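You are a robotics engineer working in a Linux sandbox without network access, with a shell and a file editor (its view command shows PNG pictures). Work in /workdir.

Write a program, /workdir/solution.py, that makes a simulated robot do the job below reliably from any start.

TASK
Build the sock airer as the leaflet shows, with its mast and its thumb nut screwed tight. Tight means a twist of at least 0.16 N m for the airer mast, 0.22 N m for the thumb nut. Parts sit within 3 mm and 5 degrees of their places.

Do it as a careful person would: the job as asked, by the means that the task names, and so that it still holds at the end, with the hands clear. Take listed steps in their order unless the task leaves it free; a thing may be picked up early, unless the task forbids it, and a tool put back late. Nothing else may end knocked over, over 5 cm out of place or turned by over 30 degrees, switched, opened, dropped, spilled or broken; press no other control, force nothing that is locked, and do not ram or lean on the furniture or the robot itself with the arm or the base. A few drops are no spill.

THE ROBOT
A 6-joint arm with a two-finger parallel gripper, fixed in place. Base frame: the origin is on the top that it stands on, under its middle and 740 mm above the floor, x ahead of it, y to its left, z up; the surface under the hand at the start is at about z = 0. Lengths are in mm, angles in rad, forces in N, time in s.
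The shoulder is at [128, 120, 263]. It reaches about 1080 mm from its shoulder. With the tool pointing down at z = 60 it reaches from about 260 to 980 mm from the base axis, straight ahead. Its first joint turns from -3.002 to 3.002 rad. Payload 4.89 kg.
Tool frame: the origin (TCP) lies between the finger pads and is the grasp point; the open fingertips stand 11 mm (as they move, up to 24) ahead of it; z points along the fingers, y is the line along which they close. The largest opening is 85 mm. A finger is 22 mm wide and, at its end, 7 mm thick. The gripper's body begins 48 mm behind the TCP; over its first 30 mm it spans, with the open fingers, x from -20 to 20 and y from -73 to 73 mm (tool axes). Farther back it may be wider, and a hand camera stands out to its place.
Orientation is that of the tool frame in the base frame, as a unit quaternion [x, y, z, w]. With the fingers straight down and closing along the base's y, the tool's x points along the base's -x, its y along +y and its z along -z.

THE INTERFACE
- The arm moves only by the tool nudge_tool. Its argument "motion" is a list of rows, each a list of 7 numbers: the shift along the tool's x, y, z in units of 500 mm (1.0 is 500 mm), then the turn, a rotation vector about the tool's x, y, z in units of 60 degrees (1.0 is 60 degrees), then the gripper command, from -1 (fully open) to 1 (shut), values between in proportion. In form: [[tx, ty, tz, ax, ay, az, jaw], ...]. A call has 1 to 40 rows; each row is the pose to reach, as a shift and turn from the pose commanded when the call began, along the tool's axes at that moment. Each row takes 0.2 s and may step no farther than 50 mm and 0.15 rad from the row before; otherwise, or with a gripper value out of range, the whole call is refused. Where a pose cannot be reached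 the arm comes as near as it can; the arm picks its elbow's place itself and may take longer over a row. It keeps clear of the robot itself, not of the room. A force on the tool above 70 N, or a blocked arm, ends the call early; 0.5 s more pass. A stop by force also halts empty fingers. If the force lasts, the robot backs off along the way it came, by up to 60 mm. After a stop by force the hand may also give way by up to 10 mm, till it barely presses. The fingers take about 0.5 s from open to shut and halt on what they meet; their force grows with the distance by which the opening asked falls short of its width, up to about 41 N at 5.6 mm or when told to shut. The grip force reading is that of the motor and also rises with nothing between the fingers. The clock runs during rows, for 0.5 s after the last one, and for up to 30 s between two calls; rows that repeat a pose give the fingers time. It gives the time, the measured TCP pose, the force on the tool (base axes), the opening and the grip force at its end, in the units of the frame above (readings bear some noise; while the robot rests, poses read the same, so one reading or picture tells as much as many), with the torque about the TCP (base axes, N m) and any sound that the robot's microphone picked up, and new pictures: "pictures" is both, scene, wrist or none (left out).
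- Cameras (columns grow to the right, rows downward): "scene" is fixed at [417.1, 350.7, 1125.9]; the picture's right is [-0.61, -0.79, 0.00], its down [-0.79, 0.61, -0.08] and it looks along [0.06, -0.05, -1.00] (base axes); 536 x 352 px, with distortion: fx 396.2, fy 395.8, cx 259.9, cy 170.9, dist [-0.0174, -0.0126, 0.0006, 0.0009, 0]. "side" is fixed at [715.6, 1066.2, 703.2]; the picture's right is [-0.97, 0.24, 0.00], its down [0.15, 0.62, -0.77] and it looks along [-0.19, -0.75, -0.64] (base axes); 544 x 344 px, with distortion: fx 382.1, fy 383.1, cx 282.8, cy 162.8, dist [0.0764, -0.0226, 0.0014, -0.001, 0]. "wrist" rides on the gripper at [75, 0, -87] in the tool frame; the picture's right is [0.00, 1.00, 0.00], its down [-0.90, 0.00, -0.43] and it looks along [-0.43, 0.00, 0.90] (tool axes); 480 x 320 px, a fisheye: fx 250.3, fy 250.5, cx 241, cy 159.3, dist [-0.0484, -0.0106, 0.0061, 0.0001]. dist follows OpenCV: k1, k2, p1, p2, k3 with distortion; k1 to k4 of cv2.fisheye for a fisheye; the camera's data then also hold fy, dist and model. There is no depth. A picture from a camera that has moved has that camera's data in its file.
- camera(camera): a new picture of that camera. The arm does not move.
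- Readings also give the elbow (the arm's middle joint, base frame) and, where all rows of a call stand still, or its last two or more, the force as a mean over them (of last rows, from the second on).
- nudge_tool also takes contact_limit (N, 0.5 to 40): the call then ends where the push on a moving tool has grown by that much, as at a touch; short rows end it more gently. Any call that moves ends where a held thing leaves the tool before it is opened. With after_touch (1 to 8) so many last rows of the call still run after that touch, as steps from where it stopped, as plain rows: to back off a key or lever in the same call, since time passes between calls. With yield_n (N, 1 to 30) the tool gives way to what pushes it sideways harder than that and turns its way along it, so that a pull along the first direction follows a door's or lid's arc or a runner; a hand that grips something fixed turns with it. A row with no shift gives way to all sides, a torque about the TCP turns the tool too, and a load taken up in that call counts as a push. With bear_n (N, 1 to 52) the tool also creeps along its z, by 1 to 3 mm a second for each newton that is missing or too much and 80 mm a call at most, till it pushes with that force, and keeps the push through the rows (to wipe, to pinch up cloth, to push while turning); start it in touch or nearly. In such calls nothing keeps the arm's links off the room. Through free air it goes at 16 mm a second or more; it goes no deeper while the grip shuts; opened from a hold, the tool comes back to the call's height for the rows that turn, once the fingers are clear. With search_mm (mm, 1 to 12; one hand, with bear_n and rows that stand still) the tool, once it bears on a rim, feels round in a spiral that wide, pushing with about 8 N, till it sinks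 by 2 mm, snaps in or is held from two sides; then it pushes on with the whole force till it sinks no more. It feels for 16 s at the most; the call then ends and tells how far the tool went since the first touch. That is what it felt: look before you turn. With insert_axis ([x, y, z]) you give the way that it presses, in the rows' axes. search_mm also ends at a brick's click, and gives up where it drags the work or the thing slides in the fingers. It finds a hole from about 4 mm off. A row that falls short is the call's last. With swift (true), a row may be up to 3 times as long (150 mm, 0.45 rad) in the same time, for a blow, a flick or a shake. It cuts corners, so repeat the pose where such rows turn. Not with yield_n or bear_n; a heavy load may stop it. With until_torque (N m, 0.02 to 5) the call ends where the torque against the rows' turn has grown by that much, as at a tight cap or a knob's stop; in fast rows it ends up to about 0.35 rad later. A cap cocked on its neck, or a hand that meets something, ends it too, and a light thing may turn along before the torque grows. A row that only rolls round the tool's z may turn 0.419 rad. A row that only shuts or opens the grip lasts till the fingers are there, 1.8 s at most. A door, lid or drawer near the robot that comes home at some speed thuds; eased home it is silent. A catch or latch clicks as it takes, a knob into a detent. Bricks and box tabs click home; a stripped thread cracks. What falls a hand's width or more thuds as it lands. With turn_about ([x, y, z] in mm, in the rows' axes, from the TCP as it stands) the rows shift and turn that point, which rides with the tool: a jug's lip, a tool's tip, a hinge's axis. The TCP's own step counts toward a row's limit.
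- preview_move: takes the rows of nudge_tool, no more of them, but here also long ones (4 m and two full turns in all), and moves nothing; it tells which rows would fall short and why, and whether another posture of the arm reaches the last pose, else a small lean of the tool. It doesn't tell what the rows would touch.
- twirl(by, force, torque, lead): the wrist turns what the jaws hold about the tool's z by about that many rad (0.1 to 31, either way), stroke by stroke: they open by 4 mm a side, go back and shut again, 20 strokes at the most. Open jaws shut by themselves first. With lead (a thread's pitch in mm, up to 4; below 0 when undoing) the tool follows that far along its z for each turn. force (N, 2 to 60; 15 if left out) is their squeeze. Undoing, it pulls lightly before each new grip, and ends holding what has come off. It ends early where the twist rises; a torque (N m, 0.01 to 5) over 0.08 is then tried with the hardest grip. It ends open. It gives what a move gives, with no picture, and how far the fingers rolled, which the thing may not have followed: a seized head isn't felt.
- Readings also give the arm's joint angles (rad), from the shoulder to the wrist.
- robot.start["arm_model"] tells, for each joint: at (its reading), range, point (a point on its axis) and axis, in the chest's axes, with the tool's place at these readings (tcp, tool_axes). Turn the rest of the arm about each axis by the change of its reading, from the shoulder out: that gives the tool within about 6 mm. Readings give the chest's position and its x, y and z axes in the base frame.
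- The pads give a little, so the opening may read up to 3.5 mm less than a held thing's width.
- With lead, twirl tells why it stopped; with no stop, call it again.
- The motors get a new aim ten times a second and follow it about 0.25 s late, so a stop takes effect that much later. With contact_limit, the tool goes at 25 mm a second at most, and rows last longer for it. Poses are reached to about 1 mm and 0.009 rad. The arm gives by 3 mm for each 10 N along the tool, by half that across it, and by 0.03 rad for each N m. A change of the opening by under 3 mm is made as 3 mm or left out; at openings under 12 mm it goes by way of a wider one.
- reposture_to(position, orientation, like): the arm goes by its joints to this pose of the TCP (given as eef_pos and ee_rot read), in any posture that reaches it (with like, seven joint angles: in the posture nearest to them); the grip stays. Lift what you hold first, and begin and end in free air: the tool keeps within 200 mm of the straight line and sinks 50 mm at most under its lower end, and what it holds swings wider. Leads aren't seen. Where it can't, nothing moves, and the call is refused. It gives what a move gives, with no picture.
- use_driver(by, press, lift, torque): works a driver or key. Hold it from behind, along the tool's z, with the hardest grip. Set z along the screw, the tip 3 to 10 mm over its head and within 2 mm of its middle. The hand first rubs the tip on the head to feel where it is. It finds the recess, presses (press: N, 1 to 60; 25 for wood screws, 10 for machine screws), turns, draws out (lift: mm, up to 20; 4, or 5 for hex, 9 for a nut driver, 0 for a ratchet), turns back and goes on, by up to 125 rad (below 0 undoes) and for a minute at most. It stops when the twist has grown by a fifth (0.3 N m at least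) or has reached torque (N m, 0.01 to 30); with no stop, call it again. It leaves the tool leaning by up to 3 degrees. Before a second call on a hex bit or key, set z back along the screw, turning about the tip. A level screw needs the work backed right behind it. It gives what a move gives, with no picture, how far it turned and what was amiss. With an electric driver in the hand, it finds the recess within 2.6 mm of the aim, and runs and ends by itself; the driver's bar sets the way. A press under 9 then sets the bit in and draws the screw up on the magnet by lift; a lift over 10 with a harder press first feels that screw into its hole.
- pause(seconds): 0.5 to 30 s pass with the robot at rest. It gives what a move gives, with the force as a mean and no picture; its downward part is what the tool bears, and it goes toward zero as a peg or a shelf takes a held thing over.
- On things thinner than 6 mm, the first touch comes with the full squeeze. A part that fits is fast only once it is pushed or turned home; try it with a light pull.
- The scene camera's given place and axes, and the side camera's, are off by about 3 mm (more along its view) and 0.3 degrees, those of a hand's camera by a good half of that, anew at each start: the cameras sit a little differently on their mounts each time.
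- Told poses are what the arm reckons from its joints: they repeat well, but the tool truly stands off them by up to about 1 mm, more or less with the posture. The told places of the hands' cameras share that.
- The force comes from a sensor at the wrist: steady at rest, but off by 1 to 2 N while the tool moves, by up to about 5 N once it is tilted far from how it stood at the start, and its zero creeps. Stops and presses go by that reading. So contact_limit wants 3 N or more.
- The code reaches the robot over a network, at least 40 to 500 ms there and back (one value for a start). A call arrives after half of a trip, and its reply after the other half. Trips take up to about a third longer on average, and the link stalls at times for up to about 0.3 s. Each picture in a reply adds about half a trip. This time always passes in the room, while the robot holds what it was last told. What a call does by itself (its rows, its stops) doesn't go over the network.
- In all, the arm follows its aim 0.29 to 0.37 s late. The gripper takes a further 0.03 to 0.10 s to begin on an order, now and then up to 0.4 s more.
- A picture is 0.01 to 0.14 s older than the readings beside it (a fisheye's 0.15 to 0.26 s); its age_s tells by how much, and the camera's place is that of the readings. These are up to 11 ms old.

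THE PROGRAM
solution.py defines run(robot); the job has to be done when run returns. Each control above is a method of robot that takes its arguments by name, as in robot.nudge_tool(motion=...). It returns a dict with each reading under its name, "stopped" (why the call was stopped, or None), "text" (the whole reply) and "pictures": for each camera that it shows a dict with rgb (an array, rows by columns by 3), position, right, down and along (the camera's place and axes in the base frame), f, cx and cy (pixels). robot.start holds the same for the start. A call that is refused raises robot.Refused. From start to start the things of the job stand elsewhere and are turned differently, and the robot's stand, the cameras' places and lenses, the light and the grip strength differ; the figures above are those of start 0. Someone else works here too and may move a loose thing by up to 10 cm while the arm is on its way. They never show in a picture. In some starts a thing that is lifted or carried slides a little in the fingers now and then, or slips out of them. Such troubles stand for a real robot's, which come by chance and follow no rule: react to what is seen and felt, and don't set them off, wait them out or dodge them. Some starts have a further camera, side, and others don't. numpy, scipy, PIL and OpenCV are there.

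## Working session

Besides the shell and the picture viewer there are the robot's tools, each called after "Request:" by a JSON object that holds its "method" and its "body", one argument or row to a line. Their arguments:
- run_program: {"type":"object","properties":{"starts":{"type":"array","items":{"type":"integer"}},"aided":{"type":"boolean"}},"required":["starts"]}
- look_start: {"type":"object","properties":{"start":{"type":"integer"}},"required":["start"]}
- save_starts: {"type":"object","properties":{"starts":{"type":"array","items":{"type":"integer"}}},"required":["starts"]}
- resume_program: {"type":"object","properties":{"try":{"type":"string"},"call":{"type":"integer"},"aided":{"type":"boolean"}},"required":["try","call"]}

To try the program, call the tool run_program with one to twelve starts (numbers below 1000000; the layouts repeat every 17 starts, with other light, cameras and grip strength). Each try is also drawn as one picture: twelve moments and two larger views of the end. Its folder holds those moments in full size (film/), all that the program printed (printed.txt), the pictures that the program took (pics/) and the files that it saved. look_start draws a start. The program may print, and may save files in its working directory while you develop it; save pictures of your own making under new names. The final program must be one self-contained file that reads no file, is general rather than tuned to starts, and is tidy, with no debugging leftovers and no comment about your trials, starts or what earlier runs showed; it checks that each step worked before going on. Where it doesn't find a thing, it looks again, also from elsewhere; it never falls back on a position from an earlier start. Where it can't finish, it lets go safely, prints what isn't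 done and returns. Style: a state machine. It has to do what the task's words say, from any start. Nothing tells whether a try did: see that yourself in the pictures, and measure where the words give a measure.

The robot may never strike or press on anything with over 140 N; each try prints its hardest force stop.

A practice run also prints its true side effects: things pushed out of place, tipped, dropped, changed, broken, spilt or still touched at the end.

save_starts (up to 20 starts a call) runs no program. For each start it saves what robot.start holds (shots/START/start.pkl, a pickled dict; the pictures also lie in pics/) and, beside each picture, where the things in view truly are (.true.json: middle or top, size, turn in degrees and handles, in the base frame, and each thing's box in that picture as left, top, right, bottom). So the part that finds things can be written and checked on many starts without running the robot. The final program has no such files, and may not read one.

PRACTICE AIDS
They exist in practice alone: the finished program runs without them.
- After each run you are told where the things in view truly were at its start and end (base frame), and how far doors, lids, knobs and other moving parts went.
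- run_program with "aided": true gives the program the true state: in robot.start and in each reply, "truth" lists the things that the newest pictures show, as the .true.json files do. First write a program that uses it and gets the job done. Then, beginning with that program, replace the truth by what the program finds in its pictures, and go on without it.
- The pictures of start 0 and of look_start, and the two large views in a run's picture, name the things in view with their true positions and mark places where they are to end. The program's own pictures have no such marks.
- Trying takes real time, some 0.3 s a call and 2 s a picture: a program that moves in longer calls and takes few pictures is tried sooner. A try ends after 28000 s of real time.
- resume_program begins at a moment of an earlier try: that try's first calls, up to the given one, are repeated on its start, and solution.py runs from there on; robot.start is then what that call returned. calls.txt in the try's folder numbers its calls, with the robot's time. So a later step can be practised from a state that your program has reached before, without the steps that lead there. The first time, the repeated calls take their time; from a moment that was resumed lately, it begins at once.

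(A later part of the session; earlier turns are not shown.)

```bash
cd /workdir && cat src/kin.py src/vision.py
```

```text
"""Builds the sock airer: dish, mast, crown, six arms, locking disc and thumb nut, in the leaflet's order.

Every part is found in pictures, taken with a grasp planned round its neighbours, measured again
in the fingers, and felt onto its seat. Lengths are in mm, angles in rad, in the robot's base frame.
"""
import contextlib
import copy
import itertools
import math
from dataclasses import dataclass, replace
from enum import Enum
from functools import cached_property, lru_cache

import cv2
import numpy as np
from scipy import ndimage
from scipy.optimize import least_squares
from scipy.spatial.transform import Rotation

EX, EY, UP = np.eye(3)
ARM_JOINTS = [0, 1, 3, 4, 5, 6]


# ---------------------------------------------------------------- geometry

def unit(v):
    v = np.asarray(v, float)
    return v / np.linalg.norm(v)


def turn(rotvec):
    return Rotation.from_rotvec(rotvec).as_matrix()


def rotvec(matrix):
    return Rotation.from_matrix(matrix).as_rotvec()


def heading(angle):
    return np.array([math.cos(angle), math.sin(angle), 0.0])


def bearing(v):
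    return math.atan2(v[1], v[0])


def wrap(angle, period=2 * math.pi):
    return (angle + period / 2) % period - period / 2


def axes(z, x_hint):
    """Rotation whose z is given and whose x lies as near to x_hint as it can."""
    z = unit(z)
    x = unit(x_hint - z * (x_hint @ z))
    return np.column_stack([x, np.cross(z, x), z])


def shortest_turn(start, end):
    """The rotation vector that takes one unit vector to another."""
    axis = np.cross(start, end)
    return axis * math.atan2(np.linalg.norm(axis), start @ end) / (np.linalg.norm(axis) + 1e-12)


def pointing_down(yaw, lean=0.0):
    """Tool axes with the camera's side toward yaw, and the hand leant toward that side by lean."""
    return axes(-UP, heading(yaw)) @ turn(-lean * EY)


class Pose:
    """A rigid transform: place p and axes R."""

    def __init__(self, p=(0.0, 0.0, 0.0), R=np.eye(3)):
        self.p, self.R = np.array(p, float), np.array(R, float)

    def __matmul__(self, other):
        return Pose(self.p + self.R @ other.p, self.R @ other.R)

    def __call__(self, points):
        return np.asarray(points, float) @ self.R.T + self.p

    def inv(self):
        return Pose(-self.R.T @ self.p, self.R.T)

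    def shifted(self, by):
        return Pose(self.p + by, self.R)

    def at_height(self, z):
        return Pose((self.p[0], self.p[1], z), self.R)

    def toward(self, other, t):
        return Pose(self.p + t * (other.p - self.p), self.R @ turn(t * rotvec(self.R.T @ other.R)))

    def gap(self, other):
        """Distance and angle to another pose."""
        return np.linalg.norm(other.p - self.p), np.linalg.norm(rotvec(self.R.T @ other.R))


class Kinematics:
    """Closed-form model of the arm, elbow up, in the posture family that it starts in."""

    def __init__(self, start):
        model = start["arm_model"]
        point = np.array(model["point"])[ARM_JOINTS]
        side = np.array(model["axis"][1])
        self.range = np.array(model["range"])[ARM_JOINTS]
        self.origin = np.array(start["chest position"]) + point[0]
        flat = point - np.outer(point @ side, side)
        self.upper, self.fore = np.linalg.norm(np.diff(flat[1:4], axis=0), axis=1)
        self.offset = (point[5] - point[0]) @ side
        self.wrist = math.sqrt(np.sum((flat[5] - flat[4]) ** 2) - ((point[5] - point[4]) @ model["axis"][6]) ** 2)
        self.tool = (np.array(model["tcp"]) - point[4]) @ model["axis"][6]

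    def chain(self, q):
        """The tool's pose, and the shoulder, elbow and three wrist points."""
        out, side = heading(q[0]), heading(q[0] + math.pi / 2)
        elbow = self.origin + self.upper * (math.sin(q[1]) * out + math.cos(q[1]) * UP)
        wrist1 = elbow + self.fore * (math.sin(q[1] + q[2]) * out + math.cos(q[1] + q[2]) * UP)
        pitch = q[1] + q[2] - q[3]
        link = math.cos(pitch) * out - math.sin(pitch) * UP
        wrist2 = wrist1 + self.offset * side
        wrist3 = wrist2 + self.wrist * link
        z = math.cos(q[4]) * side - math.sin(q[4]) * (math.sin(pitch) * out + math.cos(pitch) * UP)
        x = -link * math.cos(q[5]) - np.cross(z, link) * math.sin(q[5])
        pose = Pose(wrist3 + self.tool * z, np.column_stack([x, np.cross(z, x), z]))
        return pose, (self.origin, elbow, wrist1, wrist2, wrist3)

    def swivel(self, point):
        """The first joint's angle with the wrist over a point: the one yaw that the camera's side cannot face."""
        x, y, _ = point - self.origin
        return math.atan2(y, x) - math.asin(self.offset / max(math.hypot(x, y), self.offset))

    def solve(self, pose):
        """Joint angles for a pose, or None where it is out of reach or near a limit."""
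        z = pose.R[:, 2]
        centre = pose.p - self.tool * z - self.origin
        if math.hypot(centre[0], centre[1]) < self.offset + 40:
            return None
        q0 = self.swivel(centre + self.origin)
        out, side = heading(q0), heading(q0 + math.pi / 2)
        q4 = math.acos(np.clip(z @ side, -1, 1))
        pitch = math.atan2(-z @ out, -z[2])
        link = math.cos(pitch) * out - math.sin(pitch) * UP
        wrist1 = centre - self.wrist * link
        a, b = wrist1 @ out, wrist1[2]
        bend = (a * a + b * b - self.upper ** 2 - self.fore ** 2) / (2 * self.upper * self.fore)
        if abs(bend) >= 1:
            return None
        q2 = math.acos(bend)
        q1 = math.atan2(a, b) - math.atan2(self.fore * math.sin(q2), self.upper + self.fore * bend)
        x = pose.R[:, 0]
        q = np.array([q0, q1, q2, q1 + q2 - pitch, q4, math.atan2(-np.cross(z, link) @ x, -link @ x)])
        inside = np.all(q > self.range[:, 0] + 0.06) and np.all(q < self.range[:, 1] - 0.06)
        return q if inside and q2 > 0.25 and math.sin(q4) > 0.3 else None


# ---------------------------------------------------------------- the hand's form

FINGER_REACH = ([0, 18, 26, 34, 41, 50, 58, 70, 85], [24, 24, 23.7, 23, 22.3, 21, 19.4, 16.3, 10.7])
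FINGER_HALF_WIDTH = 11
FULL_OPENING = 85


def finger_reach(opening):
    """How far the fingertips stand ahead of the TCP."""
    return float(np.interp(opening, *FINGER_REACH))


def finger_blocks(opening):
    """The fingers as convex blocks, each a list of corners in the tool frame."""
    tip, half = finger_reach(opening), opening / 2
    knuckle = (half + 25.5, tip - 51)
    outlines = [
        (FINGER_HALF_WIDTH, [(half, tip), (half + 7.5, tip), (half + 7.5, tip - 38), (half, tip - 38)]),
        (13.5, [(half + 7, tip - 15), (half + 14, tip - 19), (half + 32, tip - 50), (half + 26, tip - 58),
                (half + 2, tip - 45)]),
        (13.5, [(knuckle[0] + 6, knuckle[1]), (knuckle[0] - 6, knuckle[1]), (56, -88), (68, -88), (63, -58)]),
        (19.5, [(half + 13, tip - 39), (half + 1, tip - 39), (6, -78), (22, -78), knuckle]),
    ]
    return [np.array([(x, side * y, z) for y, z in outline for x in (-depth, depth)])
            for side in (-1, 1) for depth, outline in outlines]


def thinned(points, cell):
    """One of the points for each cell of a grid, the earliest first."""
    return points[np.sort(np.unique(np.round(points / cell), axis=0, return_index=True)[1])]


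@lru_cache
def hand_balls(opening):
    """The hand with its camera as balls in the tool frame: rows of x, y, z and radius."""
    points = np.array([a + t * (b - a) for t in (0, 1, 0.5, 0.25, 0.75) for block in finger_blocks(opening)
                       for a, b in itertools.combinations(block, 2)])
    points = np.vstack([thinned(points[points[:, 2] > 0], 4), thinned(points[points[:, 2] <= 0], 12)])
    body = [(0, 0, z, 44) for z in range(-105, -230, -30)]
    camera = [(x, 0, z, 24) for x in (-36, 50, 78) for z in (-96, -116)]
    return np.vstack([np.column_stack([points, np.zeros(len(points))]), body, camera])


# ---------------------------------------------------------------- pictures

def ramp(value, low, high):
    return np.clip((value - low) / (high - low), 0, 1).astype(np.float32)


class View:
    """A picture, the pose of the camera that took it, and a mask of the pixels that show the room."""

    def __init__(self, picture, camera=None, tool=None):
        self.lens, self.tool = picture, tool
        self.camera = camera or told_camera(picture)
        self.rgb = np.asarray(picture["rgb"], np.float32)
        self.usable = np.zeros(self.rgb.shape[:2], np.float32)
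        self.usable[3:-3, 3:-3] = 1
        self.last_row = len(self.usable)
        if picture["model"] == "fisheye":
            rows, cols = np.indices(self.usable.shape)
            self.usable[np.hypot(cols - picture["cx"], rows - picture["cy"]) > 0.97 * picture["f"]] = 0

    def hide(self, points, margin=4):
        """Masks the pixels that a convex body covers."""
        hull = cv2.convexHull(self.project(points).clip(-5000, 5000).round().astype(np.int32))
        cv2.fillConvexPoly(self.usable, hull, 0)
        cv2.polylines(self.usable, [hull], True, 0, 2 * margin)

    def without(self, bodies):
        """The same view with some convex bodies masked."""
        view = copy.copy(self)
        view.usable, view.colours = self.usable.copy(), self.colours
        for points in bodies:
            view.hide(points, 2)
        return view

    def hide_hand(self, opening):
        self.last_row = int(self.project(self.tool((30, 0, -62)))[1]) - 4
        self.usable[self.last_row:] = 0
        for block in finger_blocks(opening):
            self.hide(self.tool(block))

    def project(self, points, camera=None):
        camera, lens, k = camera or self.camera, self.lens, self.lens["dist"]
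        x, y, z = np.moveaxis((points - camera.p) @ camera.R, -1, 0)
        if lens["model"] == "fisheye":
            r = np.hypot(x, y) + 1e-9
            t = np.arctan2(r, z)
            t2 = np.minimum(t * t, 2.0)
            scale = t * (1 + t2 * (k[0] + t2 * (k[1] + t2 * (k[2] + t2 * k[3])))) / r
            u, v = x * scale, y * scale
        else:
            x, y = x / np.maximum(z, 1), y / np.maximum(z, 1)
            r2 = np.minimum(x * x + y * y, 1.5)
            scale = 1 + r2 * (k[0] + r2 * (k[1] + r2 * k[4]))
            u = x * scale + 2 * k[2] * x * y + k[3] * (r2 + 2 * x * x)
            v = y * scale + k[2] * (r2 + 2 * y * y) + 2 * k[3] * x * y
        return np.stack([lens["cx"] + lens["f"] * u, lens["cy"] + lens["fy"] * v], -1)

    @staticmethod
    def sample(image, uv):
        """The image's values at pixel positions of any shape; zero outside it."""
        grid = np.clip(uv, -9, 9999).reshape(len(uv), -1, 2).astype(np.float32)
        values = cv2.remap(image, grid, None, cv2.INTER_LINEAR)
        return values.reshape(uv.shape[:-1] + image.shape[2:])

    def share(self, colour, points):
        """How much of a colour shows at a set of points (the last axis but one); hidden points count half."""
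        uv = self.project(points)
        seen = self.sample(self.usable, uv)
        return (self.sample(self.colours[colour], uv) * seen).sum(-1) / (0.5 + 0.5 * seen).sum(-1)

    @cached_property
    def colours(self):
        """How well each pixel matches each named colour, from 0 to 1."""
        r, g, b = np.moveaxis(cv2.GaussianBlur(self.rgb, (0, 0), 0.7) + 6, -1, 0)
        teal, warm = (g - r) / (g + r), (g - b) / (g + b)
        blue = ramp(-warm, 0.06, 0.13) * ramp((b - r) / (b + r), 0.05, 0.18)
        table = ramp(teal, 0.045, 0.105) * (1 - blue)
        level = g / (np.median(g[table > 0.9]) if (table > 0.9).any() else 120.0)
        plain = (1 - table) * (1 - blue) * ramp(teal, -0.2, -0.12)
        neutral = plain * ramp(-warm, -0.12, -0.07)
        black = np.maximum(ramp(-level, -0.75, -0.5) * plain, ramp(-level, -0.42, -0.3) * (1 - blue))
        wood = ramp(warm, 0.06, 0.11) * ramp(-warm, -0.4, -0.27) * ramp(-teal, -0.01, 0.02) * ramp(level, 0.5, 0.8)
        return {
            "blue": blue,
            "bluish": ramp(-warm, 0, 0.25),
            "red": ramp(-teal, 0.12, 0.24),
            "yellow": ramp(warm, 0.27, 0.40) * ramp(teal, -0.2, -0.13),
            "white": neutral * ramp(level, 0.9, 1.15),
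            "grey": np.maximum(neutral * ramp(-level, -1.45, -1.2), black),
            "metal": neutral,
            "black": black,
            "wood": wood,
            "table": table * (1 - black),
            "ground": np.maximum(table * (1 - black), wood),
        }


def told_camera(picture):
    return Pose(picture["position"], np.column_stack([picture[key] for key in ("right", "down", "along")]))


# ---------------------------------------------------------------- shapes and their fit to pictures

OUTLINE, CREASE, HOLE = range(3)


class Shape:
    """A thing's edges in its own frame. Each is a point, a tangent and the normals of its two faces."""

    def __init__(self, rounding=0.0):
        self.rounding = rounding
        self.edges, self.kinds, self.colours, self.drums = np.zeros((0, 4, 3)), [], [], []

    def prism(self, corners, low, high, colour, kind=OUTLINE, pitch=2.0, frame=Pose()):
        """Adds a prism over an anticlockwise outline; of a hole, only the upper rim."""
        corners = np.array([(x, y, 0.0) for x, y in corners])
        sides = np.roll(corners, -1, 0) - corners
        normals = np.array([np.cross(unit(side), UP) for side in sides])
        rows = []
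        for i, (corner, side, normal) in enumerate(zip(corners, sides, normals)):
            count = max(1, int(np.linalg.norm(side) / pitch))
            margin = 0.5 if count == 1 else 1.5 / np.linalg.norm(side)
            for t in np.linspace(margin, 1 - margin, count):
                point = corner + t * side
                rows.append((point + high * UP, unit(side), UP, -normal if kind == HOLE else normal, kind))
                if kind != HOLE:
                    rows.append((point + low * UP, unit(side), -UP, normal, OUTLINE))
            if kind != HOLE:
                rows += [(corner + z * UP, UP, normals[i - 1], normal, OUTLINE)
                         for z in np.arange(low + 1.5, high - 1, pitch)]
        edges = np.array([row[:4] for row in rows]) @ frame.R.T
        edges[:, 0] += frame.p
        self.edges = np.vstack([self.edges, edges])
        self.kinds += [row[4] for row in rows]
        self.colours += [colour] * len(rows)
        return self

    def cylinder(self, diameter, low, high, colour, kind=OUTLINE):
        count = int(np.clip(diameter * 1.5, 24, 110))
        radius = diameter / 2 * (1 + 2.5 / count ** 2)
        if kind != HOLE:
            self.drums.append((diameter / 2, low, high))
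        return self.prism([radius * heading(2 * math.pi * i / count)[:2] for i in range(count)], low, high, colour, kind)

    def seen_from(self, eye, inner):
        """Points, tangents, outward directions and colours of the edges that show from the eye."""
        (point, tangent, first, second), kind = np.moveaxis(self.edges, 1, 0), np.array(self.kinds)
        sight = eye - point
        sight /= np.linalg.norm(sight, axis=1)[:, None]
        front, other = (sight * first).sum(1) > 0, (sight * second).sum(1) > 0
        outline = (front != other) & (kind != HOLE)
        if len(self.drums) > 1:
            index = np.flatnonzero(outline)
            steps = np.r_[-np.arange(1, 60, 1.5), np.arange(1, 60, 1.5)]
            line = point[index, None] + steps[:, None] * sight[index, None]
            radius, z = np.hypot(line[..., 0], line[..., 1]), line[..., 2]
            for drum, low, high in self.drums:
                outline[index[((radius < drum - 0.3) & (z > low + 0.2) & (z < high - 0.2)).any(1)]] = False
        across = np.cross(tangent, sight)
        across *= (np.sign((across * (first + second)).sum(1)) / (np.linalg.norm(across, axis=1) + 1e-9))[:, None]
        square = outline & ((first * second).sum(1) < 0.5)
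        point = point + self.rounding * square[:, None] * (across - first - second)
        keep = outline | (inner & front & ((kind == HOLE) | (other & (kind == CREASE))))
        outward = np.where(outline[:, None], first + second, second)
        return point[keep], tangent[keep], outward[keep], np.array(self.colours)[keep]


def match_edges(view, shape, pose, reach, fine):
    """Pairs a shape's edges with the picture's: by colour from afar, by contrast when fine.

    Gives the shape's points, the pixels found for them, the normals there, and how many were sought.
    """
    point, tangent, outward, colour = shape.seen_from(pose.inv()(view.camera.p), fine)
    uv = view.project(pose(point))
    along = view.project(pose(point + 0.3 * tangent)) - uv
    along /= np.linalg.norm(along, axis=1)[:, None] + 1e-9
    normal = np.column_stack([along[:, 1], -along[:, 0]])
    normal *= np.sign(((view.project(pose(point + 0.3 * outward)) - uv) * normal).sum(1) + 1e-12)[:, None]
    shown = view.sample(view.usable, uv) > 0.99 if len(uv) else np.zeros(0, bool)
    point, uv, along, normal, colour = (a[shown] for a in (point, uv, along, normal, colour))
    if not len(point):
        return point, uv, normal, 0
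    offsets = np.arange(-reach - 3, reach + 3.01, 0.5)
    line = uv[:, None] + offsets[:, None] * normal[:, None]
    match = np.zeros(line.shape[:2], np.float32)
    for name in set(colour):
        match[colour == name] = view.sample(view.colours[name], line[colour == name])
    inside, outside = match[:, :-8], match[:, 8:]
    if fine:
        profile = sum(view.sample(view.rgb, line + shift * along[:, None]) for shift in (-0.8, 0, 0.8)) / 3
        strength = np.linalg.norm(profile[:, 5:-3] - profile[:, 3:-5], axis=2)
        strength /= 8 + 0.2 * profile.mean((1, 2))[:, None]
        score = strength * (0.15 + inside) * (1.2 - 0.6 * outside)
    else:
        strength = score = (inside - outside + match[:, 2:-6] - match[:, 6:-2]) / 3
    offsets = offsets[4:-4]
    score = score * (view.sample(view.usable, line[:, 4:-4]) > 0.5) * np.exp(-0.35 * (offsets / reach) ** 2)
    peaks = (strength[:, 1:-1] >= strength[:, :-2]) & (strength[:, 1:-1] >= strength[:, 2:])
    best = 1 + np.argmax(score[:, 1:-1] * peaks, 1)
    index = np.arange(len(best))
    before, peak, after = (strength[index, best + i] for i in (-1, 0, 1))
    offset = offsets[best] + np.clip(0.25 * (after - before) / (2 * peak - before - after + 1e-6), -0.5, 0.5)
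    good = peaks[index, best - 1] & (score[index, best] > 0.17)
    return point[good], (uv + offset[:, None] * normal)[good], normal[good], len(point)


@dataclass
class Fit:
    """A fitted pose, with the share and the number of edge points that the pictures bear out."""
    pose: Pose
    share: float
    count: int

    def good(self, share=0.42):
        return self.share >= share and self.count >= 18


FINE = [(3, True), (2, True), (1.5, True), (1.5, True)]
NEAR = [(9, False), (5, False)] + FINE
WIDE = [(16, False)] + NEAR


def descend(views, shape, poses, unknowns, stages, doubt=0.5):
    """Moves a shape till its edges lie on those in some views. Gives the unknowns and the fit.

    poses(x) gives the shape's pose for each view, from unknowns x that are each about 1 at the most.
    The greater the doubt in the edges, the nearer x stays to zero. Blur may widen the whole outline
    by a fraction of a pixel, which is fitted too.
    """
    def misses(x):
        return np.concatenate([((view.project(pose(point)) - uv) * normal).sum(1) + 0.3 * x[-1]
                               for view, pose, (point, uv, normal, _) in zip(views, poses(x[:-1]), pairs)])

    x = np.zeros(unknowns + 1)
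    for reach, fine in stages:
        pairs = [match_edges(view, shape, pose, reach, fine) for view, pose in zip(views, poses(x[:-1]))]
        if min(len(pair[0]) for pair in pairs) < 8:
            return x[:-1], Fit(poses(x[:-1])[0], 0.0, 0)
        for _ in range(4):
            miss = misses(x)
            slope = np.array([(misses(x + 1e-3 * e) - miss) / 1e-3 for e in np.eye(len(x))])
            weighted = slope / (1 + (miss / (0.3 * reach)) ** 2) / (doubt * reach) ** 2
            x = x - np.linalg.solve(weighted @ slope.T + np.eye(len(x)), weighted @ miss + x)
    count = int((np.abs(misses(x)) < 0.9).sum())
    return x[:-1], Fit(poses(x[:-1])[0], count / sum(pair[3] for pair in pairs), count)


def fit_shape(view, shape, pose, slack, stages=WIDE, about=None):
    """Measures a shape near a pose.

    slack is how far it may be off, in mm along and rad round the axes of the frame `about`
    (the base's axes at the shape's origin if left out); a zero holds that freedom fixed.
    """
    about = about or Pose(pose.p)
    steps, local = np.diag(slack)[np.flatnonzero(slack)], about.inv() @ pose

    def moved(x):
        step = x @ steps
        return [about @ Pose(step[:3], turn(step[3:])) @ local]

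    fit = descend([view], shape, moved, len(steps), stages)[1]
    if fit.share < 0.85 and stages is not FINE:
        fine = descend([view], shape, moved, len(steps), FINE)[1]
        return fine if fine.count > 1.1 * fit.count else fit
    return fit


def best_fit(fits):
    return max(fits, key=lambda fit: fit.share * fit.count)


def fit_mount(views, shape, pose):
    """The correction of the hand camera's pose that makes several views of one level thing agree, and its fit."""
    def correction(x):
        return Pose(x[:3] * (2.5, 2.5, 3), turn(0.004 * x[3:6]))

    def placed(x):
        return pose.shifted(10 * (x[6] * EX + x[7] * EY))

    def seen(x):
        return [view.camera @ (view.camera @ correction(x)).inv() @ placed(x) for view in views]

    x, fit = descend(views, shape, seen, 8, WIDE + FINE, 1.5)
    return correction(x), replace(fit, pose=placed(x))
```

```bash
cd /workdir && cat src/parts.py src/hand.py
```

```text
# ---------------------------------------------------------------- the kit

@dataclass
class Solid:
    """A box in a frame, widened by a radius round its z, and the room that the robot likes to leave it."""
    low: tuple
    high: tuple
    radius: float = 0.0
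    comfort: float = 10.0
    pose: Pose = Pose()

    def placed(self, pose):
        return replace(self, pose=pose @ self.pose)


def drum(radius, low, high, x=0.0, y=0.0):
    return Solid((x, y, low), (x, y, high), radius)


def rectangle(x0, x1, width, angle=0.0):
    corners = ((x0, -width / 2), (x1, -width / 2), (x1, width / 2), (x0, width / 2))
    return [(turn(angle * UP) @ (x, y, 0))[:2] for x, y in corners]


class Kind:
    """A part of the kit. Its origin is the middle of the face that it is fitted by, its z the way up then."""

    def __init__(self, name, shape, width=0.0, tips=(), solids=None):
        self.name, self.shape, self.colour = name, shape, shape.colours[0]
        self.width, self.tips = width, tips
        self.solids = solids or [drum(*size) for size in shape.drums]
        self.points = thinned(shape.edges[:, 0], 7)
        self.radius = np.hypot(*shape.edges[:, 0, :2].T).max()
        self.height = shape.edges[:, 0, 2].max()


POCKETS, POCKET_RADIUS, TANG, CLIP_DROP = 6, 19.0, 18.0, 9.0


def pocket_angle(index):
    return 2 * math.pi * index / POCKETS


@lru_cache
def crown_shape(open_pockets=tuple(range(POCKETS))):
    shape = Shape().cylinder(58, 0, 24, "red", CREASE).cylinder(10.8, 0, 24, "red", HOLE)
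    for index in open_pockets:
        shape.prism(rectangle(POCKET_RADIUS - 6.5, POCKET_RADIUS + 6.5, 9, pocket_angle(index)), 0, 24, "red", HOLE)
    return shape


def arm_shape(tang=((-6, 0), (6, 0), (6, TANG)), end=111.5):
    """An arm, or what shows of it, from the outline of its tang and the end of its bar, which runs along x."""
    outline = [*tang, (end, TANG), (end, 31.5), (-6, 31.5)]
    return Shape(1.5).prism(outline, -4, 4, "blue", pitch=1.0, frame=Pose(R=turn(math.pi / 2 * EX)))


FOOT = Kind("foot", Shape().cylinder(151, 0, 11.5, "grey", CREASE), solids=[drum(76, 0, 14), drum(16, 0, 50)])
DISH = Kind("dish", Shape().cylinder(132.5, 0, 12, "white").cylinder(122.3, 0, 12, "white", HOLE)
            .cylinder(33.4, 0, 21.5, "white", HOLE), 41, (6, 9), [drum(66, 0, 12), drum(21, 0, 22)])
MAST = Kind("mast", Shape().cylinder(40, 0, 6, "black").cylinder(27.5, 6, 40, "black").cylinder(18, 40, 130, "metal")
            .cylinder(26, 130, 135, "metal").cylinder(10, 135, 179, "metal").cylinder(8, 179, 193, "metal"), 18)
CROWN = Kind("crown", crown_shape(), 58, (4, 10, 13))
ARM = Kind("arm", arm_shape(), 8, solids=[Solid((-6, -4, -9), (112, 4, 32))])
BAR, TANG_END = arm_shape([(-7.5, TANG - 1.5), (20, TANG)]), arm_shape(end=25)
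DISC = Kind("disc", Shape().cylinder(54, 0, 8, "yellow", CREASE).cylinder(11.2, 0, 8, "yellow", HOLE), 54, (2, 3.5))
NUT = Kind("nut", Shape().cylinder(34, 0, 20.6, "black"), 34, (4, 7, 10), [drum(17, 0, 25)])
ARM.points = np.vstack([ARM.points, [(x, 0, -CLIP_DROP) for x in (40, 70, 100)]])

SEAT = {DISH: 14.0, MAST: 36.0, CROWN: 171.0, ARM: 177.0, DISC: 209.0, NUT: 217.5}
STUD_TOP, MAST_TOP, PITCH = 50.0, 230.0, 1.5
RACK_SEAT, BOARD_TOP = 22.5, 8.0
LEAFLET_FACE = Pose((0, 0, 0), turn(math.radians(70) * EX))
LEAFLET = Shape().prism([(-210, 0), (210, 0), (210, 282), (-210, 282)], -1, 0, "white", pitch=8, frame=LEAFLET_FACE)


# ---------------------------------------------------------------- finding things in a picture

class Ground:
    """A picture redrawn on a level plane, in squares along the axes of a frame on that plane."""

    def __init__(self, view, height, R=np.eye(3)):
        camera = view.camera
        reach = min(900.0, 1.7 * camera.p[2])
        middle = camera.p + camera.R[:, 2] * min(camera.p[2], reach / 2)
        self.view, self.step = view, reach / 260
        self.frame = Pose((middle[0], middle[1], height), R)
        x, y = np.meshgrid(*[np.arange(-260, 261) * self.step] * 2)
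        self.points = self.frame(np.stack([x, y, 0 * x], -1))
        self.uv = view.project(self.points)
        self.seen = view.sample(view.usable, self.uv)

    def colour(self, name):
        return self.view.sample(self.view.colours[name], self.uv) * self.seen

    def share(self, name, size, inside):
        """How much of a colour lies in a patch round each square; hidden squares count half."""
        count = math.ceil(size / self.step)
        patch = inside(*np.meshgrid(*[np.arange(-count, count + 1) * self.step] * 2)).astype(np.float32)
        return cv2.filter2D(self.colour(name), -1, patch) / cv2.filter2D(0.5 + 0.5 * self.seen, -1, patch)

    def ring(self, name, inner, outer):
        return self.share(name, outer, lambda x, y: (np.hypot(x, y) >= inner) & (np.hypot(x, y) <= outer))

    def peaks(self, score, least, apart):
        tops = (score == ndimage.maximum_filter(score, int(apart / self.step) | 1)) & (score > least)
        return sorted(zip(score[tops], self.points[tops]), key=lambda peak: -peak[0])[:8]


def spot_round(view, kind):
    """Places where a round part may lie, as scores and poses."""
    ground, r = Ground(view, kind.height / 2), kind.radius
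    hollow = 0.4 * r if kind in (DISH, FOOT, DISC) else 0
    body, beyond = ground.ring(kind.colour, hollow, 0.8 * r), ground.ring(kind.colour, r + 6, r + 16)
    score = body * (1 - beyond) * ramp(ground.ring("ground", r + 6, r + 16), 0.1, 0.8)
    return [(score, Pose(p).at_height(0)) for score, p in ground.peaks(score, 0.25, r)]


def lying_mast(socket, way):
    """The mast's pose when it lies on its flange and its collar."""
    return Pose(socket, axes(way - 0.053 * UP, UP)).at_height(20)


def spot_mast(view):
    """Places where the mast may lie: a black socket with a bright tube running from it."""
    ground, spots = Ground(view, 17), []
    ways = np.array([heading(angle) for angle in np.radians(np.arange(0, 360, 2))])
    sideways = np.cross(UP, ways)[:, None]
    for black, p in ground.peaks(ground.ring("black", 0, 13) * (1 - ground.ring("black", 30, 40)), 0.4, 30):
        tube = p + ways[:, None] * np.arange(28, 150, 4)[:, None]
        flanks = np.concatenate([tube + 24 * sideways, tube - 24 * sideways], 1)
        score = black * view.share("metal", tube) * (1 - view.share("metal", flanks))
        way = ways[np.argmax(ndimage.gaussian_filter1d(score, 1, mode="wrap"))]
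        spots.append((score.max(), lying_mast(p - 20 * way, way)))
    return [spot for spot in spots if spot[0] > 0.25]


def spot_bars(view, height):
    """Places where a blue bar may lie at a height, as scores and poses with x along the bar."""
    ground, spots = Ground(view, height), []
    labels, count = ndimage.label(ground.colour("blue") > 0.4)
    for index in np.flatnonzero(np.bincount(labels.ravel())[1:] * ground.step ** 2 > 350) + 1:
        points = ground.points[labels == index]
        way = np.linalg.svd(points - points.mean(0), full_matrices=False)[2][0]
        along, length = points @ way, np.ptp(points @ way)
        middle = points.mean(0) + way * ((along.max() + along.min()) / 2 - along.mean())
        if 70 < length < 150 and len(points) * ground.step ** 2 < 24 * length:
            spots.append((1 - abs(length - 118) / 60, Pose(middle, axes(UP, way))))
    return spots


def spot_racked(view, _kind):
    """Places where an arm may stand in a rack. Which end bears the tang is left open."""
    return [(score, bar @ Pose((-53, 0, -27))) for score, bar in spot_bars(view, RACK_SEAT + 27) if score > 0.5]


def end_for_end(pose):
    """An arm's pose with its tang at the bar's other end."""
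    return pose @ Pose((106, 0, 0), turn(math.pi * UP))


def on_its_side(side):
    """An arm's pose when it lies on one side, in a frame on the table under its bar's middle."""
    return Pose(4 * UP, turn(side * math.pi / 2 * EX)) @ Pose((-53, 0, -24))


def spot_arm(view):
    """Places where an arm may stand, in a rack or on its clips, or lie on either side."""
    standing = [(score, bar @ Pose((-53, 0, -27))) for score, bar in spot_bars(view, CLIP_DROP + 27)]
    lying = [(score, bar.at_height(0) @ on_its_side(side)) for score, bar in spot_bars(view, 6) for side in (-1, 1)]
    return [(score, either) for score, pose in lying + standing + spot_racked(view, ARM)
            for either in (pose, end_for_end(pose))]


def spot_board(view, R):
    """Places where the flat wooden board may lie, square to the given axes."""
    ground = Ground(view, 8, R)
    body = ground.share("wood", 100, lambda x, y: (abs(x) < 98) & (abs(y) < 33))
    border = ground.share("table", 115, lambda x, y: (abs(y) < 50) & ((abs(x) > 103) | (abs(y) > 38)))
    return [(score, Pose(p, R).at_height(0)) for score, p in ground.peaks(body * border, 0.3, 100)]


def spot_leaflet(view, R):
    """Places where the leaflet's front edge may stand, square to the given axes."""
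    ground = Ground(view, 0, R)
    body = ground.share("white", 210, lambda x, y: (abs(x) < 205) & (y > 4) & (y < 20))
    front = ground.share("table", 210, lambda x, y: (abs(x) < 205) & (y < -4) & (y > -20))
    ends = ground.share("white", 250, lambda x, y: (abs(x) > 215) & (y > -5) & (y < 15))
    return [(score, Pose(p, R)) for score, p in ground.peaks(body * front * (1 - ends), 0.25, 150)]


def spot(view, kind):
    spots = spot_mast(view) if kind is MAST else spot_arm(view) if kind is ARM else spot_round(view, kind)
    return sorted(spots, key=lambda found: -found[0])


def fit_loose(view, kind, guess):
    """Measures a part that lies about, near a guessed pose."""
    middle = guess @ Pose(kind.points.mean(0))
    if kind is MAST:
        fit = fit_shape(view, kind.shape, guess, (2.5, 20, 20, 0.15, 0.06, 0), about=middle)
        return replace(fit, pose=Pose(fit.pose.p, axes(fit.pose.R[:, 2], UP)))
    if kind is ARM and guess.R[2, 2] > 0.9:
        return fit_shape(view, BAR if guess.p[2] > CLIP_DROP + 5 else kind.shape, guess, (8, 8, 0, 0, 0, 0.05), about=middle)
    if kind is ARM:
        return fit_shape(view, kind.shape, guess, (10, 10, 0.5, 0.01, 0.01, 0.1))
    fit = fit_shape(view, kind.shape, guess, (20, 20, 5, 0.06, 0.06, 0), about=middle)
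    for level in (0, BOARD_TOP):
        if abs(fit.pose.p[2] - level) < 4 and fit.pose.R[2, 2] > math.cos(0.08):
            flat = Pose(fit.pose.p, axes(UP, fit.pose.R[:, 0])).at_height(level)
            fit = fit_shape(view, kind.shape, flat, (3, 3, 0.5, 0, 0, 0), NEAR)
            break
    if kind is CROWN:
        turned = [fit.pose @ Pose(R=turn(yaw * UP)) for yaw in np.radians(np.arange(-24, 30, 12))]
        return best_fit([fit_shape(view, kind.shape, pose, (1, 1, 0, 0, 0, 0.2), FINE, pose) for pose in turned])
    return fit


def fit_held(view, kind, guess):
    """Measures a part in the fingers, where it may have slid, or swung round the line that they close along."""
    if kind is ARM:
        return fit_held_arm(view, guess)
    up = guess.R[:, 2] if kind is not MAST else np.cross(guess.R[:, 2], view.tool.R[:, 1])
    about = Pose(view.tool((0, 0, 15)), axes(up, np.cross(view.tool.R[:, 1], up)))
    yaw = 0.05 if kind is CROWN else 0.004
    firm = fit_shape(view, kind.shape, guess, (1, 0.5, 0.3, 0.004, 0.004, yaw), FINE, about)
    slid = best_fit([fit_shape(view, kind.shape, guess.shifted(-drop * UP), (3, 0.5, 3, 0.004, 0.04, yaw), NEAR, about)
                     for drop in ((0,) if firm.good(0.8) else (0, 8, 16))])
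    distance, angle = slid.pose.gap(guess)
    return slid if slid.count > firm.count * (0.9 if distance > 3 or angle > 0.06 else 1.1) else firm


def fit_held_arm(view, guess):
    """Measures an arm in the fingers. It shows as a blue strip, whose ends tell how it has swung."""
    def swung(shift, angle):
        return guess @ Pose(shift * EX, turn(angle * EY))

    ends = np.array([(-5.6, 0, 0.4), (111.1, 0, 31.1)])
    tip, far = view.project(guess(ends))
    line = tip + np.arange(-0.1, 1.3, 0.002)[:, None] * (far - tip)
    tint, black = (view.sample(view.colours[name], line) for name in ("bluish", "black"))
    deep, pale = (line[ndimage.binary_opening(mask, np.ones(9)), 1] for mask in (tint > 0.5, tint * (1 - black) > 0.1))
    if not len(deep) or not len(pale):
        return Fit(guess, 0.0, 0)
    shift, angle = least_squares(lambda x: view.project(swung(*x)(ends))[:, 1] - (deep[0], pale[-1]), (0, 0),
                                 x_scale=(1, 0.02)).x
    pose = swung(shift, angle if angle > 0.06 and pale[-1] < view.last_row else 0)
    return fit_shape(view, TANG_END, pose, (1.5, 1, 0, 0, 0, 0), FINE, pose)


def fit_seated(view, kind, guess, play=3.0):
    """Measures a part on the airer, where it may stand off its axis by some play."""
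    shape, about = (BAR, guess @ Pose(TANG * UP)) if kind is ARM else (kind.shape, guess)
    tilt = {ARM: 0.06, CROWN: 0.03}.get(kind, 0.005 * play)
    return fit_shape(view, shape, guess, (play, play, 4, tilt, tilt, 0.1 * (kind in (CROWN, ARM))), NEAR, about)


# ---------------------------------------------------------------- the robot

ROW_SHIFT, ROW_TURN, CALL_ROWS, CALL_TURN = 45.0, 0.13, 40, 2.5


class Trouble(Exception):
    """A step did not go as it should."""


class Slipped(Trouble):
    """The load has left the fingers."""


class Hand:
    """The arm with its fingers, and the cameras."""

    def __init__(self, robot):
        self.robot, self.kinematics = robot, Kinematics(robot.start)
        self.opening, self.least_width = FULL_OPENING, 0.0
        self.read(robot.start)
        self.told_mount = self.mount = self.pose.inv() @ told_camera(robot.start["pictures"]["wrist"])
        self.random = np.random.default_rng(0)

    @property
    def holding(self):
        return self.least_width > 0

    def read(self, reply):
        self.pose = Pose(reply["eef_pos"], Rotation.from_quat(reply["ee_rot"]).as_matrix())
        self.joints = np.array(reply["joint angles"])[ARM_JOINTS]
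        self.width, self.stopped = reply["gripper_width"], reply["stopped"] or ""
        if self.width < self.least_width:
            self.least_width = 0.0
            raise Slipped("it slipped out of the fingers")
        return reply

    def nudge(self, poses, **options):
        jaw = 1 - 2 * self.opening / FULL_OPENING
        steps = [self.pose.inv() @ pose for pose in poses]
        rows = [[*step.p / 500, *rotvec(step.R) / (math.pi / 3), jaw] for step in steps]
        self.read(self.robot.nudge_tool(motion=np.array(rows).tolist(), **options))

    def run_through(self, path, shift, **options):
        """Goes through poses in rows of a given length. Tells whether it was stopped on the way."""
        poses = [self.pose]
        for goal in path:
            last = poses[-1]
            distance, angle = last.gap(goal)
            count = max(1, math.ceil(distance / shift), math.ceil(angle / ROW_TURN))
            poses += [last.toward(goal, (i + 1) / count) for i in range(count)]
        poses = poses[1:] + [poses[-1]]
        while poses:
            batch = list(itertools.takewhile(lambda pose: self.pose.gap(pose)[1] < CALL_TURN, poses[:CALL_ROWS]))
            for rows in (batch, [batch[-1]] * 2):
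                self.nudge(rows, **options)
                if self.stopped:
                    return True
                distance, angle = self.pose.gap(batch[-1])
                if distance < 3 and angle < 0.018:
                    break
            else:
                raise Trouble("the arm fell short")
            poses = poses[len(batch):]
        return False

    def move(self, *path):
        if self.run_through(path, ROW_SHIFT):
            raise Trouble(self.stopped)

    def touch(self, goal, force=5.0):
        """Creeps toward a pose. Tells whether it met something."""
        return self.run_through([goal], 6, contact_limit=force)

    def settle(self, goal, point, tolerance):
        """Brings a point that rides with the tool over its goal; small tilts free joints that stick."""
        for attempt in range(10):
            miss = self.pose(point) - goal(point)
            if math.hypot(*miss[:2]) < tolerance and abs(miss[2]) < 1 and self.pose.gap(goal)[1] < 0.015:
                return
            tilt = self.random.uniform(-0.005, 0.005, 3) * (attempt > 0)
            self.move(goal @ Pose(point, turn(tilt)) @ Pose(-point))

    def search(self, down, force, width):
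        """Feels round for the hole, then pushes home. Tells whether it found the hole."""
        self.nudge([self.pose] * 3, bear_n=force, search_mm=width, insert_axis=(self.pose.R.T @ down).tolist())
        return "held from two sides" in self.stopped

    def shut_on(self, width):
        """Grips with full force. Tells whether the fingers hold something of that width."""
        self.opening = 0.0
        self.nudge([self.pose] * 2)
        if width - 4 < self.width < width + 2:
            self.least_width = self.width - 3
        return self.holding

    def open_to(self, opening):
        self.opening, self.least_width = opening, 0.0
        self.nudge([self.pose] * 2)

    def twirl(self, angle, torque):
        """Screws on what stands between the fingers. Gives how far they rolled, and whether it became tight."""
        reply = self.read(self.robot.twirl(by=angle, force=15, torque=torque, lead=math.copysign(PITCH, angle)))
        self.opening = self.width
        return float(reply["fingers rolled"]), "rose to the torque" in self.stopped

    def wrist_view(self):
        picture = self.robot.camera(camera="wrist")["pictures"]["wrist"]
        tool = Pose(self.pose.p, told_camera(picture).R @ self.told_mount.R.T)
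        view = View(picture, tool @ self.mount, tool)
        view.hide_hand(self.width)
        return view

    def scene_view(self):
        view = View(self.robot.camera(camera="scene")["pictures"]["scene"])
        cube = np.array(list(itertools.product((-1, 1), repeat=3)))
        joints = [self.kinematics.origin * (1, 1, 0), *self.kinematics.chain(self.joints)[1], self.pose.p]
        for first, second in zip(joints, joints[1:]):
            view.hide(np.vstack([first + LINK_RADIUS * cube, second + LINK_RADIUS * cube]))
        view.hide(self.pose(hand_balls(FULL_OPENING)[:, :3]), 8)
        return view
```

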